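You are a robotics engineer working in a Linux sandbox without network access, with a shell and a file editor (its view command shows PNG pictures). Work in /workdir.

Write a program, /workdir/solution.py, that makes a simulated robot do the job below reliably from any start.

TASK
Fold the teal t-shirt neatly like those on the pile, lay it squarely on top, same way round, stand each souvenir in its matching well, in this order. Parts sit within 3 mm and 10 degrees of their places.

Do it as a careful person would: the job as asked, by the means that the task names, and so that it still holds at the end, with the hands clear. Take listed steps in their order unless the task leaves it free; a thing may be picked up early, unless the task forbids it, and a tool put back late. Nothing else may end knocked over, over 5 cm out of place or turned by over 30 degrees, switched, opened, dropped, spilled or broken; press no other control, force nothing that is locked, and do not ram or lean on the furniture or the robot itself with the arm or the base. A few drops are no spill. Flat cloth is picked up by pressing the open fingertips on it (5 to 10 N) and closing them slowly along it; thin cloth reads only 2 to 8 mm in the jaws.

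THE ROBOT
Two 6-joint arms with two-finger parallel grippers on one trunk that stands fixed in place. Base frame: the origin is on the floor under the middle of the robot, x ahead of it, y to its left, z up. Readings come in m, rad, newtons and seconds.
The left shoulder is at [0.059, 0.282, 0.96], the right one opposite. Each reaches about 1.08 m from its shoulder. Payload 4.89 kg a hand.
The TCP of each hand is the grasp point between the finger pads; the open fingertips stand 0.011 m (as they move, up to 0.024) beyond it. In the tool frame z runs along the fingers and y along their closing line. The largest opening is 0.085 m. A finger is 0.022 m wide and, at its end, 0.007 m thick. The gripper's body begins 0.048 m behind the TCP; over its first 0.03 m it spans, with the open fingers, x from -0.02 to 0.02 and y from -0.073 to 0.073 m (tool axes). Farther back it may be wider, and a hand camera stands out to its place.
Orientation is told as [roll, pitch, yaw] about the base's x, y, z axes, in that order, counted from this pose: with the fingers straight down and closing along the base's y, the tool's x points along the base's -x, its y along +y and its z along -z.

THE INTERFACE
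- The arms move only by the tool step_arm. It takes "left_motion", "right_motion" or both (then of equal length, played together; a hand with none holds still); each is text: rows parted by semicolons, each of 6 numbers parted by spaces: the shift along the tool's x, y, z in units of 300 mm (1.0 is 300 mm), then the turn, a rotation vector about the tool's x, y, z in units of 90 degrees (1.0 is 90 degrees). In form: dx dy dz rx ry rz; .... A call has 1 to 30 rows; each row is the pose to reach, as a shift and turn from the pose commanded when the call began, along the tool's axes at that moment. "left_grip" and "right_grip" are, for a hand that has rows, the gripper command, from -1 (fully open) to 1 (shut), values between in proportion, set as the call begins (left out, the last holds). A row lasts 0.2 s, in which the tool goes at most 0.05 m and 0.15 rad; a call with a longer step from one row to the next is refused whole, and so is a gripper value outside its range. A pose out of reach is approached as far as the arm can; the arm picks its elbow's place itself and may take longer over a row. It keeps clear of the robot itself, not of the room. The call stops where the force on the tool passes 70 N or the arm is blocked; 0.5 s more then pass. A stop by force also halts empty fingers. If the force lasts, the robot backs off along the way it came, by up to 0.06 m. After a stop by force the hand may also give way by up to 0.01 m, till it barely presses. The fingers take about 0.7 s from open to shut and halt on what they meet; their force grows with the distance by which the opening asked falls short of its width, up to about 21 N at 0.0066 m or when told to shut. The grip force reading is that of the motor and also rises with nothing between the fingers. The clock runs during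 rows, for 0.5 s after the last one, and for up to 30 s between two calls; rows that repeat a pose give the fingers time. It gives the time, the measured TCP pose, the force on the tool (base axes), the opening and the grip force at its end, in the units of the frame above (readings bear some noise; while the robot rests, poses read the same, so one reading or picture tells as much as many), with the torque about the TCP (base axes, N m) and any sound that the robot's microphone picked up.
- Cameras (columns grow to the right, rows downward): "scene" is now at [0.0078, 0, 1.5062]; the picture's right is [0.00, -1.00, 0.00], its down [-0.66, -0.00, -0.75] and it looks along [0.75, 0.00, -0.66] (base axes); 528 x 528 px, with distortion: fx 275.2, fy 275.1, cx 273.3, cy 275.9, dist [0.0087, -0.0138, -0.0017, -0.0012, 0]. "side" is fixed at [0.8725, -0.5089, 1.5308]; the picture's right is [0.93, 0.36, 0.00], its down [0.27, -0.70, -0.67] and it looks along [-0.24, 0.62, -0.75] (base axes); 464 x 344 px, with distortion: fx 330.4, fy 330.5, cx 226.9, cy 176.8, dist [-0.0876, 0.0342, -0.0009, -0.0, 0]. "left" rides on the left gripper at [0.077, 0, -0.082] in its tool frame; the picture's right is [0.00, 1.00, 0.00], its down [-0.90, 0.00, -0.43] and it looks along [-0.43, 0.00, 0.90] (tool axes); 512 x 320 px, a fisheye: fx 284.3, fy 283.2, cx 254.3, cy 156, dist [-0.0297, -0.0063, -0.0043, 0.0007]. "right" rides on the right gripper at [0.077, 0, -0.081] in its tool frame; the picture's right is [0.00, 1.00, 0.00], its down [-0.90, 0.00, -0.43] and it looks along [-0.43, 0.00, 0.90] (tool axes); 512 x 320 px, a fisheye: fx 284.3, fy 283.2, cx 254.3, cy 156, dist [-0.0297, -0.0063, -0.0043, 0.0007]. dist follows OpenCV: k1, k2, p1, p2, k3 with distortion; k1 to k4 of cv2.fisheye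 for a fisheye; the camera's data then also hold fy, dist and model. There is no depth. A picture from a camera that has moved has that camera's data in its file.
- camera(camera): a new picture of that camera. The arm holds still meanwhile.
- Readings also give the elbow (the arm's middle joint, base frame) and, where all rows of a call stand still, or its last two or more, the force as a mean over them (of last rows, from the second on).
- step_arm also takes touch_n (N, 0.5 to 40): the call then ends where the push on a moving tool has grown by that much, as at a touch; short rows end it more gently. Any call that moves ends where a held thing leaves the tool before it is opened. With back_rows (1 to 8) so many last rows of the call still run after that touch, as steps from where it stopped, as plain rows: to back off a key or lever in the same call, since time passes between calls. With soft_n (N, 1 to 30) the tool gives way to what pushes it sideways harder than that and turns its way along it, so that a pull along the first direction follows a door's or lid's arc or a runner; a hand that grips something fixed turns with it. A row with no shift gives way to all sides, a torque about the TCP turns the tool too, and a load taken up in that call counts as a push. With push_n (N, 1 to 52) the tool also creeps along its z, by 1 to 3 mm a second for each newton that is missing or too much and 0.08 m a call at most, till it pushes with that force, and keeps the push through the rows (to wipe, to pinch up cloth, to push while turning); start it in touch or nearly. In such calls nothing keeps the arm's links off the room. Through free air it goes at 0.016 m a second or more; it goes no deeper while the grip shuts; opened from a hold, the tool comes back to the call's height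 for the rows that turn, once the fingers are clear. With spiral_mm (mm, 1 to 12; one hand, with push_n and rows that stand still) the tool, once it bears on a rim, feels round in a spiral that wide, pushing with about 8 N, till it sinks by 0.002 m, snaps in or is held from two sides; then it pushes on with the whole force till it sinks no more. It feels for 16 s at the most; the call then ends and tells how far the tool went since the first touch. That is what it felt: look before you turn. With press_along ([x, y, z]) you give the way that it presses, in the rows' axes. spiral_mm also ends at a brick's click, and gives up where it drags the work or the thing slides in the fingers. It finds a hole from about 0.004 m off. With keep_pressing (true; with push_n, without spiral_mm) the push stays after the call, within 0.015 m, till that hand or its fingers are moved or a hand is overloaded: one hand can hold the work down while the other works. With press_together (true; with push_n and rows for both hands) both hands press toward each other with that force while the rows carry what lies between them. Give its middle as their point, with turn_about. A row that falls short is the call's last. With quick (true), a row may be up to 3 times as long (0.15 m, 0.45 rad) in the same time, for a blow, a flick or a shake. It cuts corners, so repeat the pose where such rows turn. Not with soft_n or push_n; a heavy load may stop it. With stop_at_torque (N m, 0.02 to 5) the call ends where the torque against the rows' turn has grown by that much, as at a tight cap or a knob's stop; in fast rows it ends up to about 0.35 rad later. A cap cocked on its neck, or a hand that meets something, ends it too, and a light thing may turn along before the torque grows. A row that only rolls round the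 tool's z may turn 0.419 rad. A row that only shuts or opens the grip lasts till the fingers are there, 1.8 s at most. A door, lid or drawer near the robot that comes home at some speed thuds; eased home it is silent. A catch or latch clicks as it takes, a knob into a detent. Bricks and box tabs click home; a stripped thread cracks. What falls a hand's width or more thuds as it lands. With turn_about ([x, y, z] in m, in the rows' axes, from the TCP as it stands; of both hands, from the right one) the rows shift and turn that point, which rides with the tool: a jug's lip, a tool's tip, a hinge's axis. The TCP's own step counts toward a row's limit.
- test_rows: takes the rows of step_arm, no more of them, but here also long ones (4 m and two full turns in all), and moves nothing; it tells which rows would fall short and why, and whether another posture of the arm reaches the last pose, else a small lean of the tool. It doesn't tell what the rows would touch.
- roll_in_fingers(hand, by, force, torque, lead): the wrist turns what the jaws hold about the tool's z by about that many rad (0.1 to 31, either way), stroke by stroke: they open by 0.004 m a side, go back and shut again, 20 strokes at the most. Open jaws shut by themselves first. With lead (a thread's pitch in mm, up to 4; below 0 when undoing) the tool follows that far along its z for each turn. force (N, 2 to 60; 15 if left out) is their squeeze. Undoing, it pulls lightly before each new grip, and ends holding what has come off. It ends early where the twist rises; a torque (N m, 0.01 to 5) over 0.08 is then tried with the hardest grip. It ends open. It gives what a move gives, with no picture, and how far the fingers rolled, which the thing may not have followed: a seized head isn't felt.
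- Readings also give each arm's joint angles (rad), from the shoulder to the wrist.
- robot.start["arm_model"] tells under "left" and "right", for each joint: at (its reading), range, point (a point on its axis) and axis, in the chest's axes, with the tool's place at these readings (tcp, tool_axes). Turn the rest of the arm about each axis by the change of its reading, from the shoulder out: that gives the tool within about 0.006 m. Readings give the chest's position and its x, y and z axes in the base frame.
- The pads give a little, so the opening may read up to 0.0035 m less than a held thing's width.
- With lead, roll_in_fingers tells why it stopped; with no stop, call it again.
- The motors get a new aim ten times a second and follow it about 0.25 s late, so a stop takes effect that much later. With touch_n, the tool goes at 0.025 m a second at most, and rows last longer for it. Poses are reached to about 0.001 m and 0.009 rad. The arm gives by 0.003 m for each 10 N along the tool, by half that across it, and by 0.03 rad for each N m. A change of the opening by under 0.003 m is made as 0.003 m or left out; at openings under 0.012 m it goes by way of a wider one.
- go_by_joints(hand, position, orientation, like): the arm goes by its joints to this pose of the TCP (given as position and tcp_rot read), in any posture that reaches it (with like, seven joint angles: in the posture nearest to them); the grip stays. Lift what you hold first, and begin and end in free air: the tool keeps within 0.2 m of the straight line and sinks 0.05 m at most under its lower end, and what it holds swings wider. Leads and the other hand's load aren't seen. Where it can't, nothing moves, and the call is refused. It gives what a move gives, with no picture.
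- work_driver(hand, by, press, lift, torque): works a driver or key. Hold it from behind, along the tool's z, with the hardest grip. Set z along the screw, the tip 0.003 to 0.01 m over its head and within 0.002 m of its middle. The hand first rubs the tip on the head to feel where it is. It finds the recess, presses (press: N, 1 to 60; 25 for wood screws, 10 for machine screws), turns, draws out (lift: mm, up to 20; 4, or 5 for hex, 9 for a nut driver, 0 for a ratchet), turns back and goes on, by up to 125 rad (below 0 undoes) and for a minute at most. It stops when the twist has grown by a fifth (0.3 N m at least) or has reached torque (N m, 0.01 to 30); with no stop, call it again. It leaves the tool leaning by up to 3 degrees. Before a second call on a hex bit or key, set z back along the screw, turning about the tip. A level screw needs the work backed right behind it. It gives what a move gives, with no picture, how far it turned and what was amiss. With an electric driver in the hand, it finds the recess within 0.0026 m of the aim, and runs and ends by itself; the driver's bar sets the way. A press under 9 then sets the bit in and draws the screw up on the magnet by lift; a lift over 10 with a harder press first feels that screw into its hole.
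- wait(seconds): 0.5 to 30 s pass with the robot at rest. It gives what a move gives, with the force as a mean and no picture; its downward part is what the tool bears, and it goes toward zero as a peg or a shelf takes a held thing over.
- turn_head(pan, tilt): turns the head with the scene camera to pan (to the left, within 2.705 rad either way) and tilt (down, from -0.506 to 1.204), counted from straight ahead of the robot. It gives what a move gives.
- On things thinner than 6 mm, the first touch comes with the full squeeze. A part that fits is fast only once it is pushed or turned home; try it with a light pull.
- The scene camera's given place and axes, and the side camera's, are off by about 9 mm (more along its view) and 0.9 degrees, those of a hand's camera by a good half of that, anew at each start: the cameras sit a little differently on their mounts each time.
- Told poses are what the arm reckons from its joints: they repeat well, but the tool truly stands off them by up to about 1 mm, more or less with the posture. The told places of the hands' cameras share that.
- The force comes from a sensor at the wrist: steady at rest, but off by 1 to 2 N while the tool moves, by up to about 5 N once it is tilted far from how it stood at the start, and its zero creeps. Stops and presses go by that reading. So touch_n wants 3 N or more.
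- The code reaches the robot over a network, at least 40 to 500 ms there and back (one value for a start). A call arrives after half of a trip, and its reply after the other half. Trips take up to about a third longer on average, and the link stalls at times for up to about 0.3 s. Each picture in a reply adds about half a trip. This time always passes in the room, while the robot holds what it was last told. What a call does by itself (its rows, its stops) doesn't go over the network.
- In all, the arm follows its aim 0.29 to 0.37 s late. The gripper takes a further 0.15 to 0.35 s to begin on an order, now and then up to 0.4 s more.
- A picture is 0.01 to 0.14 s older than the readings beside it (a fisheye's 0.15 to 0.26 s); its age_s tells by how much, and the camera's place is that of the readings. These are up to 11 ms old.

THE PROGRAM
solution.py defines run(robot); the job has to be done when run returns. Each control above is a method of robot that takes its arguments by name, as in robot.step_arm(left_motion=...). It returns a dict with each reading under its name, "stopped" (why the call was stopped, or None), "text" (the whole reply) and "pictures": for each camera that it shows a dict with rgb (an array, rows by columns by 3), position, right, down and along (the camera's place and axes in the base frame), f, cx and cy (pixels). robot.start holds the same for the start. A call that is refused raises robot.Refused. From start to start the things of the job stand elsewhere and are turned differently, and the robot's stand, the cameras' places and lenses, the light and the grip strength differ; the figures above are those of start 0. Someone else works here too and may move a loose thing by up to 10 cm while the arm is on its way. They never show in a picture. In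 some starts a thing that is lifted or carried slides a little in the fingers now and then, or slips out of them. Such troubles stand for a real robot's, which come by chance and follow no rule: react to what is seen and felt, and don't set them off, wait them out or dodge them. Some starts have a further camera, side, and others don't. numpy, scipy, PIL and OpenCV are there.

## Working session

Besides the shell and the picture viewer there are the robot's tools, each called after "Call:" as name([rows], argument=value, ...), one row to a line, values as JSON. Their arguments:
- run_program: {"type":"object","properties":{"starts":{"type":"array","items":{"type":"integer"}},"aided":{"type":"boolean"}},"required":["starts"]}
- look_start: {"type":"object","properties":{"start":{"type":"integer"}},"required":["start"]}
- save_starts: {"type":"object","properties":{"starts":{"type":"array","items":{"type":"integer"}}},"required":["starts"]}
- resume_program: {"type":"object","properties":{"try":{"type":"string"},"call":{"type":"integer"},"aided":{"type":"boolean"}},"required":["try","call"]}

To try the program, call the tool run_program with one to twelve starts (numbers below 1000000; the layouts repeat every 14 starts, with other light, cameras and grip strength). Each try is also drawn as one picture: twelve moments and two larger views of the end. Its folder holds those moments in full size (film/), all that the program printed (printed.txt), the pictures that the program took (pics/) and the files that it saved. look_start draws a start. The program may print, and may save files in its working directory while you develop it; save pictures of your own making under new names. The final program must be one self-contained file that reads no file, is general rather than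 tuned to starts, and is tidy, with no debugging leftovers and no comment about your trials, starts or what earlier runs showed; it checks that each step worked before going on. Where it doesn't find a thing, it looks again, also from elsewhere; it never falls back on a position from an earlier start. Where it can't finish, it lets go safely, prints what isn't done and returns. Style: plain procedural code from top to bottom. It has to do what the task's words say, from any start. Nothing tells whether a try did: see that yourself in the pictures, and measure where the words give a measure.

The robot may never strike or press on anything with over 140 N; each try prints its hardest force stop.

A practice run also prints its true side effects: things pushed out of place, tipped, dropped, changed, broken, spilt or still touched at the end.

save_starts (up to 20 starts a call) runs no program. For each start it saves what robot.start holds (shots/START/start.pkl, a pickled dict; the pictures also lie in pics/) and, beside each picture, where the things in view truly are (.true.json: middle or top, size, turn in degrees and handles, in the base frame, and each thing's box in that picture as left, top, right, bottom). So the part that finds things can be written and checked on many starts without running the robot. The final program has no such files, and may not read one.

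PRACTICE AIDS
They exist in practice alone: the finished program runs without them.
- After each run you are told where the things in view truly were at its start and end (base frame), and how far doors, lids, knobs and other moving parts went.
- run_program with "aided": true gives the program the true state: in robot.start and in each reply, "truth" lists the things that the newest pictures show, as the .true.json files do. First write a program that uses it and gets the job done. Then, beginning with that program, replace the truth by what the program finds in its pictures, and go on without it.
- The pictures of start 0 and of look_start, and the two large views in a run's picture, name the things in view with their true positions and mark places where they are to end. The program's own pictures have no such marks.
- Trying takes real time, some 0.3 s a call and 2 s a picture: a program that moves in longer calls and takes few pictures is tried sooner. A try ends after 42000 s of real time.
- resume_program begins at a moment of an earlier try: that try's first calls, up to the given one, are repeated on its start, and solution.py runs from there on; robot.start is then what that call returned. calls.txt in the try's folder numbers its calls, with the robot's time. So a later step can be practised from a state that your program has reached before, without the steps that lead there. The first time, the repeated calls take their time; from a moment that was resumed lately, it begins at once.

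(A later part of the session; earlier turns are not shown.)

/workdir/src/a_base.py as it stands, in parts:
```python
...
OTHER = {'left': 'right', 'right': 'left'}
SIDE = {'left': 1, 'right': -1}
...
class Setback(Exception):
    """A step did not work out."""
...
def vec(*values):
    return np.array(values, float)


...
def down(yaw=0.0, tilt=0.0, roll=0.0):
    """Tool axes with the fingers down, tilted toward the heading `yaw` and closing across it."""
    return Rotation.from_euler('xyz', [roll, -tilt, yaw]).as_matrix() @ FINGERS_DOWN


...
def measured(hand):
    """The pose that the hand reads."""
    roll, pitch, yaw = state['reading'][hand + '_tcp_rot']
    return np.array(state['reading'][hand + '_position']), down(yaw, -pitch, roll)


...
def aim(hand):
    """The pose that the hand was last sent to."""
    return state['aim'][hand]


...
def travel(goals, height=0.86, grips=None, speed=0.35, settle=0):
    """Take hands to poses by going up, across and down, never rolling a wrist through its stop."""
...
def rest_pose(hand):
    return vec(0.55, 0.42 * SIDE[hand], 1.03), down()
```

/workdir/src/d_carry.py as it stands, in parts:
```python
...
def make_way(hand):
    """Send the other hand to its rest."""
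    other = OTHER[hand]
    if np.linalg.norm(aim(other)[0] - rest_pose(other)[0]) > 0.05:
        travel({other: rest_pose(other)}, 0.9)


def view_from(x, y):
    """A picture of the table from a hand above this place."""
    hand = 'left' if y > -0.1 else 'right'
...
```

Call:
resume_program(try="039_start249", call=90)

```text
start 249: the program ran to its end; ended at 148 s after 5 calls; force stops 0; side effects: none; picture: runs/040_start249/film.png
truly, at the start (base frame, m): teal t-shirt middle [0.748, -0.418, 0.766], its own corners (two of the hem, then the upper outer ends) [[0.689, -0.425, 0.746], [0.727, -0.387, 0.742], [0.749, -0.453, 0.741], [0.787, -0.277, 0.747]], the middle of its top edge [0.798, -0.392, 0.742], 21% lying open; souvenir stand middle [0.858, -0.077, 0.747], turned 115.0 degrees; white souvenir pawn middle [0.664, 0.009, 0.762], turned -45.0 degrees; yellow souvenir cube middle [1.024, 0.005, 0.752], turned -155.0 degrees; red souvenir house middle [0.732, -0.113, 0.758], turned -95.0 degrees; purple souvenir tower middle [0.612, -0.113, 0.767], turned -46.0 degrees; orange souvenir vase middle [0.806, 0.099, 0.763], turned 23.0 degrees; folded teal t-shirt middle [0.812, -0.707, 0.771], turned -77.0 degrees; folded teal t-shirt middle [0.826, -0.705, 0.75], turned -80.0 degrees
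truly, at the end (base frame, m): teal t-shirt middle [0.748, -0.418, 0.766], its own corners (two of the hem, then the upper outer ends) [[0.689, -0.425, 0.746], [0.727, -0.387, 0.742], [0.749, -0.453, 0.741], [0.787, -0.277, 0.747]], the middle of its top edge [0.798, -0.392, 0.742], 21% lying open; souvenir stand middle [0.858, -0.077, 0.747], turned 115.0 degrees; white souvenir pawn middle [0.776, 0.328, 0.762], turned -44.0 degrees; yellow souvenir cube middle [0.717, 0.389, 0.752], turned -114.0 degrees; red souvenir house middle [0.657, 0.344, 0.758], turned -96.0 degrees; purple souvenir tower middle [0.761, 0.145, 0.767], turned 135.0 degrees; orange souvenir vase middle [0.716, 0.33, 0.763], turned 23.0 degrees
0249
right_gripper_force: 0.0
right_joint angles: [0.836, 1.382, 0.0, 0.368, 1.67, 2.545, -1.475]
right_elbow: [0.3341, -0.105, 1.04]
right hand out of reach, approached as far as the arm can: row 1 (row 1: the arm would meet the ot
   left [0.551 0.42  1.029] [ 0. -0. -0.] elbow [0.058 0.412 1.385] [-0.27 -0.01  0.    1.87  1.87  1.57 -0.28] [ 0.2 -0.1 -0.7]
   right [0.707 0.198 0.826] [0.   0.98 2.35] elbow [ 0.334 -0.105  1.04 ] [ 0.84  1.38  0.    0.37  1.67  2.54 -1.48] [ 0.8  2.5 -0.7]
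True
left aside stopped: None
  text: t: 144.8
left_position: [0.45, 0.6199, 1.1499]
left_tcp_rot: [-0.002, -0.005, -0.004]
left_force: [0.6, 0.1, 0.2]
left_ft_torque: [-0.01, 0.05, 0.0]
left_grip_width: 0.0853
left_gripper_force: 0.1
left_joint angles: [-0.787, -0.18, 0.0, 1.716, 1.539, 1.566, -0.791]
left_elbow: [0.0111, 0.3622, 1.378]
right_position: [0.7067, 0.1984, 0.8262]
right_tcp_rot: [0.0, 0.976, 2.354]
right_force: [0.0, 3.6, 0.1]
right_ft_torque: [-0.36, 0.04, -0.34]
right_grip_width: 0.0249
right_gripper_force: 0.0
right_joint angles: [0.836, 1.384, 0.0, 0.365, 1.67, 2.545, -1.475]
right_elbow: [0.335, -0.105, 1.039]
left joints allow a turn about the tool's z of: [2.269, -3.84]
chest position: [-0.0, 0.0, 0.96]
ches
   left [0.45 0.62 1.15] [-0. -0. -0.] elbow [0.011 0.362 1.378] [-0.79 -0.18  0.    1.72  1.54  1.57 -0.79] [0.6 0.1 0.2]
   right [0.707 0.198 0.826] [0.   0.98 2.35] elbow [ 0.335 -0.105  1.039] [ 0.84  1.38  0.    0.36  1.67  2.54 -1.48] [0.  3.6 0.1]
True
rest again stopped: None
  text: t: 147.9
left_position: [0.4502, 0.6196, 1.1498]
left_tcp_rot: [0.002, -0.002, -0.004]
left_force: [-0.1, -0.1, -0.2]
left_ft_torque: [-0.02, -0.02, 0.0]
left_grip_width: 0.0853
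left_gripper_force: 0.1
left_joint angles: [-0.784, -0.178, 0.0, 1.714, 1.539, 1.571, -0.789]
left_elbow: [0.012, 0.3619, 1.3781]
right_position: [0.551, -0.422, 1.0269]
right_tcp_rot: [0.01, -0.004, 0.003]
right_force: [0.2, 0.3, -0.2]
right_ft_torque: [-0.04, 0.05, 0.01]
right_grip_width: 0.0249
right_gripper_force: 0.1
right_joint angles: [-0.284, -0.005, 0.0, 1.878, 1.871, 1.56, -0.288]
right_elbow: [0.0589, -0.413, 1.385]
right joints allow a turn about the tool's z of: [3.316, -2.618]
chest position: [-0.0001, 
   left [0.45 0.62 1.15] [ 0. -0. -0.] elbow [0.012 0.362 1.378] [-0.78 -0.18  0.    1.71  1.54  1.57 -0.79] [-0.1 -0.1 -0.2]
   right [ 0.551 -0.422  1.027] [ 0.01 -0.    0.  ] elbow [ 0.059 -0.413  1.385] [-0.28 -0.    0.    1.88  1.87  1.56 -0.29] [ 0.2  0.3 -0.2]
```

```bash
cd /workdir; cp solution.py /tmp/probe.py; cp old/final039.py solution.py; cmp solution.py runs/039_start244/solution.py && echo restored
```

```text
restored
```

```bash
cd /workdir; grep -h -o 'right hand out of reach.*' runs/040_start249/printed.txt | head -3; grep -l -i 'meet the ot' runs/*/printed.txt | tr '\n' ' '; echo; grep -h -i 'meet the ot' runs/0[0-3]*/printed.txt | cut -c1-260 | head -20; echo; grep -n 'make_way\|rest_pose' src/*.py; ls dev | tr '\n' ' '
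```

```text
right hand out of reach, approached as far as the arm can: row 1 (row 1: the arm would meet the
right hand out of reach, approached as far as the arm can: row 1 (row 1: the arm would meet the ot
runs/040_start249/printed.txt 

src/a_base.py:242:def rest_pose(hand):
src/d_carry.py:8:def make_way(hand):
src/d_carry.py:11:    if np.linalg.norm(aim(other)[0] - rest_pose(other)[0]) > 0.05:
src/d_carry.py:12:        travel({other: rest_pose(other)}, 0.9)
src/d_carry.py:18:    make_way(hand)
src/d_carry.py:211:        make_way(hand)
src/d_carry.py:325:    make_way(hand)
src/d_carry.py:421:        make_way(hand)
src/e_pile.py:36:    travel({'left': rest_pose('left'), 'right': view}, 0.95, {'right': WIDE}, settle=2)
src/e_pile.py:93:    make_way('right')
src/f_cloth.py:188:            make_way('right')
src/f_cloth.py:198:    make_way(hand)
src/f_cloth.py:278:        make_way(*hands)
src/g_fold.py:101:        make_way(*spots)
src/h_job.py:100:    travel({hand: rest_pose(hand) for hand in HANDS}, 0.9, {hand: WIDE for hand in HANDS})
```

```bash
cd /workdir; sed -n '1030,1078p;1145,1232p;1768,1835p' solution.py; cat dev/build*.* | head -60
```

```text
def stand_grasp(where, end, yaw, tilt):
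    """The tool pose with one finger in the stand's middle well and the other beyond one of its ends."""
    tip = placed(vec(0, end * 0.0425, 0), where, TABLE + 0.0085 + 0.011 * abs(np.sin(tilt)))
    return tips_at(tip, down(where[2] + yaw, tilt), 0.06)


def plan_slide(goal):
    """The hand and the grasp that slide the stand farthest toward the goal, and how far that is."""
    here, boxes, plans = state['stand'], obstacles('stand'), []
    for hand, end, yaw, tilt in product(HANDS, (-1, 1), (0, np.pi), (0, 0.15, -0.15, 0.3, -0.3, 0.45, -0.45)):
        share = -0.1
        for trial in np.linspace(0, 1, 11):
            p, axes = stand_grasp(here + (goal - here) * trial, end, yaw, tilt)
            if not serves(hand, (p, axes), 0.02) or room(p + hand_hull(0.072) @ axes.T, boxes) < 0.003:
                break
            share = trial
        if share > 0:
            roll = posture(hand, *stand_grasp(here, end, yaw, tilt))[3]
            plans.append((10 * share - abs(tilt) - 0.1 * abs(roll), hand, (end, yaw, tilt), share))
    if not plans:
        raise Setback('cannot reach the stand')
    return max(plans)[1:]


def slide_stand(goal, tolerance):
    """Slide the stand to (x, y, yaw)."""
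    for _ in range(6):
        planned = state['stand']
        goal = vec(goal[0], goal[1], planned[2] + wrap(goal[2] - planned[2]))
        if dist(planned, goal) < tolerance and abs(goal[2] - planned[2]) < 10 * tolerance:
            return
        hand, grasp, share = plan_slide(goal)
        make_way(hand)
        travel({hand: backed(stand_grasp(planned, *grasp), 0.08)}, 0.86, {hand: 0.072}, settle=2)
        if look_at_stand(hand) and dist(state['stand'], planned) < 0.015:
            pick, end = stand_grasp(state['stand'], *grasp), planned + (goal - planned) * share
            move({hand: [backed(pick, 0.04), backed(pick, 0.012)]}, 0.15)
            if move({hand: pick}, 0.025, touch_n=5):
                grip({hand: 0.0})
                if holding(hand, 0.059):
                    move({hand: stand_grasp(end, *grasp)}, 0.15, 0.5)
                    state['stand'] = end
            let_go(hand, 0.072)
        if not look_at_stand(hand):
            survey(['stand'])
    raise Setback('the stand will not slide')

def view_of_pile(place):
    """A picture from the right hand, high above a place."""
    view = looking_at('right', level(place, state['top']), 0.4, aside=0.38)
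    travel({'left': rest_pose('left'), 'right': view}, 0.95, {'right': WIDE}, settle=2)
    return photo('right')


def look_at_pile():
    """Measure the pile from above its last known place, or else look for it along the table."""
    for place in (state.get('pile', (0.82, -0.6)), (0.75, -0.7), (0.8, -0.35), (0.9, -0.6)):
        for _ in range(3):
            where, whole = find_pile(view_of_pile(place))
            if where is None:
                break
            state['pile'] = where
            if whole and dist(where, place) < 0.07:
                return where
            place = where
    raise Setback('cannot find the pile')


def plan_shove(goal, face):
    """A push on one side of the pile along an arc toward the goal: the pile's way, the tool's and the opening; or None.

    Two fingertips bear on the lowest shirt, off the middle by as much as the arc's slant and turn ask for.
    For more reach they come closer together and the tool leans over sideways.
    """
    here, half = state['pile'], FOLDED[face % 2] / 2 - 0.011
    turn, facing = wrap(goal[2] - here[2]), here[2] + face * np.pi / 2
    off = wrap(bearing(goal - here) - facing - turn / 2)
    slant = np.clip(off, -0.45, 0.45)
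    length = max(dist(here, goal) * np.cos(off - slant) / np.sinc(turn / 2 / np.pi), 0.2 * abs(turn), 0.005)
    aside = -half * np.tan(slant) - 0.0077 * turn / length
    legs = [(heading(facing + slant + turn * (k + 0.5) / 6) * length + UP * turn) / 6 for k in range(6)]
    way = np.cumsum([here] + legs, axis=0)
    stances = (WIDE, 0), (0.06, 0.07), (0.04, 0.13), (0.025, 0.22), (0.014, 0.35)
    for (gap, roll), side, lean, flip in product(stances, (1, -1), (0.35, 0.25, 0.15), (0, np.pi)):
        poses, offset = [], np.clip(aside, gap / 2 - 0.098, 0.098 - gap / 2)
        for k, back in [(0, 0.03)] + [(k, 0) for k in range(7)]:
            ahead = heading(facing + turn * k / 6)
            tip = (level(way[k], TABLE + 0.0025 + 0.011 * np.sin(lean) + roll * (gap / 2 + 0.007))
                   - ahead * (half + back + 0.011) + np.cross(UP, ahead) * offset)
            axes = spin(ahead * roll * side) @ down(bearing(ahead) + flip, lean * np.cos(flip))
            poses.append(tips_at(tip, axes, gap))
        if (all(reachable('right', *pose, 0.808) for pose in poses)
                and np.ptp([posture('right', *pose)[3] for pose in poses]) < 3):
            return way, poses, gap
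    return None


def shove_pile(goals):
    """Push the pile toward the easiest of these (x, y, yaw) and measure it again."""
    here, plans = state['pile'], []
    for (rank, goal), face in product(enumerate(goals), range(4)):
        plan = plan_shove(goal, face) if (goal - here) @ heading(goal[2] + face * np.pi / 2) > -0.01 else None
        if plan and dist(plan[0][-1], goal) < 0.75 * dist(here, goal) + 0.2 * abs(wrap(goal[2] - here[2])):
            plans.append((dist(plan[0][-1], goal) - 0.2 * plan[2] + 0.0005 * rank, len(plans), plan))
    if not plans:
        raise Setback('cannot reach the pile')
    make_way('right')
    way, poses, gap = min(plans)[2]
    steps = 6 if gap > 0.05 else sum(dist(here, place) < 0.09 for place in way[:-1])
    p, axes = poses[0]
    travel({'right': tipped('right', p + axes[:, 2] * tip_depth(0) + UP * 0.09, axes)}, 0.87, {'right': gap})
    if move({'right': poses[0]}, 0.05, touch_n=10) and move({'right': poses[1:steps + 2]}, 0.1, 0.4):
        state['pile'] = way[steps]
    move({'right': (aim('right')[0] + unit(poses[steps][0] - poses[steps + 1][0]) * 0.02, aim('right')[1])})
    move({'right': tipped('right', tips('right') + UP * 0.09, aim('right')[1])})
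    look_at_pile()


def return_pile():
    """Push the pile back to where it was."""
    look_at_pile()
    for _ in range(7):
        if dist(state['pile'], state['home']) < 0.02 and abs(wrap(state['pile'][2] - state['home'][2])) < 0.17:
            return
        shove_pile([state['home']])
    raise Setback('the pile is not back in its place')


# ---------------------------------------------------------------- seeing and holding cloth

MIDDLE = -0.02
WORK_AREA, HEAP_AREA = (0.46, 1.16, -0.34, 0.4), (0.5, 1.16, -0.4, 0.4)


def cloth_points(pictures, box=WORK_AREA, z=TABLE + 0.003):

# ---------------------------------------------------------------- the job

def get_ready():
    """Measure the hand cameras, the table and all that is on it."""
    move({hand: (vec(0.66, 0.3 * SIDE[hand], 1.08), down(0, 0.5)) for hand in HANDS}, 0.35, 1.3,
         {hand: WIDE for hand in HANDS}, settle=2)
    first = {hand: photo(hand) for hand in HANDS}
    state['mount'] = {hand: mount_error(first[hand], opening(hand))[0] for hand in HANDS}
    state['left'] = table_reach(remounted(first['left'], state['mount']['left']), (0.8, 1.0, 0.1, 0.85), LEFT)
    points, pictures = find_shirt(y=-0.1)
    state['near'] = -table_reach(pictures[0], (0.45, 0.8, -0.2, 0.2), -AHEAD)
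    state['heap'] = np.unique(np.round(points[:, :2] / 0.016), axis=0) * 0.016
    survey([*SOUVENIRS, 'stand'])
    state['stand_home'] = state['stand']


def clear_table():
    """Make room for the shirt: the souvenirs and the stand go to the left."""
    goal = vec(0.93, max(0.355, state['stand'][1]), state['stand'][2])
    clear_lane(goal, 0.29)
    slide_stand(goal, 0.02)
    state['heap'] = []


def fold_and_pile(last_try):
    """Open the shirt out, fold it and lay it on the pile. On the last try it goes there even if it is not neat."""
    strip = fold_sides(lay_flat())
    fold_half(*strip)
    points, _ = find_shirt(x=0.72, z=TABLE + 0.012)
    neat = is_neat(points)
    if neat or last_try:
        state['border'] = points[:, 1].min() - 0.01
        fetch_pile()
        lay_on_pile(points)
        if not lies_squarely(view_of_pile(state['pile']), state['pile']):
            raise Setback('the shirt does not lie squarely on the pile')
    if not neat:
        raise Setback('the shirt is not folded neatly')


def trouble_with(step, *arguments):
    """Do a step. Returns why it failed, or None."""
    try:
        step(*arguments)
    except (Setback, state['robot'].Refused) as trouble:
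        return str(trouble)
    except (ValueError, IndexError):
        return 'what the cameras show cannot be measured'
    return None


def do_shirt():
    """Fold the shirt onto the pile, starting over after a setback as long as it is not on the pile."""
    clear_table()
    for last_try in (False, False, False, True):
        trouble = trouble_with(fold_and_pile, last_try)
        if not trouble:
            return
        if last_try or 'home' in state:
            put_down()
        if state['top'] > PILE_TOP:
            break
        if 'home' in state:
            return_pile()
    raise Setback(trouble)


#!/bin/bash
# dev/build.sh MAIN : dev build
cd /workdir; cat src/[a-y]_*.py src/z_dev.py "$@" > solution.py; python3 -c "import ast;ast.parse(open('/workdir/solution.py').read())"
```

```bash
cd /workdir; cat dev/final.sh; python3 - <<'E'
p='src/a_base.py'; s=open(p).read()
old='''def rest_pose(hand):
    return vec(0.55, 0.42 * SIDE[hand], 1.03), down()
'''
new='''def rest_pose(hand):
    """Where a hand waits: clear of the other arm even when that reaches across the table."""
    return vec(0.45, 0.62 * SIDE[hand], 1.15), down()
'''
assert s.count(old)==1; open(p,'w').write(s.replace(old,new))
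p='src/d_carry.py'; s=open(p).read()
old='''    other = OTHER[hand]
    if np.linalg.norm(aim(other)[0] - rest_pose(other)[0]) > 0.05:
        travel({other: rest_pose(other)}, 0.9)
'''
new='''    other = OTHER[hand]
    for _ in range(4):
        if np.linalg.norm(measured(other)[0] - rest_pose(other)[0]) < 0.05:
            return
        travel({other: rest_pose(other)}, 0.9)
    raise Setback('the %s arm cannot get out of the way' % other)
'''
assert s.count(old)==1; open(p,'w').write(s.replace(old,new))
E
bash dev/final.sh; diff old/final039.py solution.py; sed -n '178,205p;268,285p' src/f_cloth.py; sed -n '92,108p' src/g_fold.py
cp solution.py old/final041.py
```

```text
#!/bin/bash
# final build: no dev lines, no hooks
cd /workdir; cat src/[a-y]_*.py | grep -v '#D$' | python3 -c "
import sys,re
s=sys.stdin.read(); s=re.sub(r'\n+(# -{20,})',r'\n\n\n\1',s); s=re.sub(r'\n{4,}','\n\n\n',s); sys.stdout.write(s.rstrip()+'\n')" > ${1:-solution.py}
python3 -c "import ast;ast.parse(open('${1:-solution.py}').read())"
241c241,242
<     return vec(0.55, 0.42 * SIDE[hand], 1.03), down()
---
>     """Where a hand waits: clear of the other arm even when that reaches across the table."""
>     return vec(0.45, 0.62 * SIDE[hand], 1.15), down()
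666c667,669
<     if np.linalg.norm(aim(other)[0] - rest_pose(other)[0]) > 0.05:
---
>     for _ in range(4):
>         if np.linalg.norm(measured(other)[0] - rest_pose(other)[0]) < 0.05:
>             return
667a671
>     raise Setback('the %s arm cannot get out of the way' % other)


# ---------------------------------------------------------------- opening the shirt out

def pick_up(side):
    """Pinch with the right hand the shirt's outermost tip on this side, or else another one that it reaches."""
    points, _ = find_shirt(y=-0.1, box=HEAP_AREA)
    for way in side * np.radians([90, 135, 180, -135, -90]):
        tip, inward = corner(points, heading(way))
        if dist(tip, arm_base('right')) < 1.0 and tip[0] > state['near'] + 0.02:
            make_way('right')
            pinch_corners({'right': (tip, inward)}, 0.02, 0.045)
            return
    raise Setback('the shirt is out of reach')


def string_out(hand, side):
    """Hang the shirt up by the tip that a hand holds and lay it like a rope toward one side. Returns its two ends."""
    if holds(OTHER[hand]):
        release([OTHER[hand]])
    make_way(hand)
    (start, end), inward = (-0.29, 0.25) if side == 'left' else (0.22, -0.29), -SIDE[hand]
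    lift = held_at(hand, level(tips(hand), max(tips(hand)[2], TABLE + 0.25)), inward * 0.6, 0.5)
    haul([{hand: lift}, {hand: held_at(hand, vec(0.78, start, TABLE + 0.62), inward * 0.6, 0.9)}], 0.24, settle=4)
    way = (0.78, 0, 0.57, 0.9), (0.81, 0.48, 0.3, 0.7), (0.83, 0.945, 0.04, 0.4), (0.83, 1, 0.014, 0.4)
    haul([{hand: held_at(hand, vec(x, start + (end - start) * share, TABLE + height), inward * 0.7, tilt)}
          for x, share, height, tilt in way], 0.24)
    release([hand])
    haul([both(0.76, 0.25, apart - 0.035, 0.7, 0.4)])
    return draw_taut(0.7, 0.53, apart + np.arange(-0.035, 0.02, 0.012), 0.7, 0.7)


def put_down():
    """Lower whatever the hands hold onto the middle of the table, clear of the pile, and let go."""
    hands = [hand for hand in HANDS if holds(hand)]
    width = min(dist(tips('left'), tips('right')), 0.26) * (len(hands) == 2)
    steps = [both(0.8, height, width, 0.6, 0.6, MIDDLE + 0.09 * ('home' in state)) for height in (0.42, 0.05)]
    if len(hands) == 1:
        make_way(*hands)
    if hands:
        lift = {hand: held_at(hand, level(tips(hand), TABLE + 0.42), -SIDE[hand] * 0.6, 0.6) for hand in hands}
        move({hand: [step[hand] for step in [lift] + steps] for hand in hands})
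        state['top'] = PILE_TOP
    release(HANDS)
    raise Setback('the shirt does not lie flat')


def turn_in(spots, ends, outwards, gap):
    """Pinch one side of the shirt at spots (hand -> place) and swing it inward to the given ends."""
    side = np.sign(outwards[1])
    poses = {hand: pinch_pose(hand, spot, heading(-side * 0.55), gap, 0.4) if SIDE[hand] == side
             else pinch_pose(hand, spot, heading(side * 0.7), gap, 0.56) for hand, spot in spots.items()}
    if len(spots) == 1:
        make_way(*spots)
    # The hand from the other side comes in low, under its partner's forearm.
    hover({hand: (p + (UP * 0.035 - outwards * 0.18) * (SIDE[hand] != side), axes)
           for hand, (p, axes) in poses.items()}, gap)
    move({hand: (p + UP * 0.04, axes) for hand, (p, axes) in poses.items()}, settle=2)
    missed = pinch(poses)
    if not missed:
        steps = [{} for _ in range(5)]
```

```bash
cd /workdir; python3 - <<'E'
import cv2, numpy as np, glob
tiles=[]
for n in range(14):
    c=[f for k in range(n,260,14) for f in glob.glob(f'runs/*_start{k}/pics/000_scene.png')]
    t=cv2.resize(cv2.imread(c[-1]),(380,380)); cv2.putText(t,str(n),(5,20),0,0.7,(0,0,255),2); tiles.append(t)
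tiles.append(np.zeros_like(tiles[0]))
cv2.imwrite('/tmp/rooms.png',np.vstack([np.hstack(tiles[i:i+5]) for i in (0,5,10)]))
E
```

```text
(no output)
```

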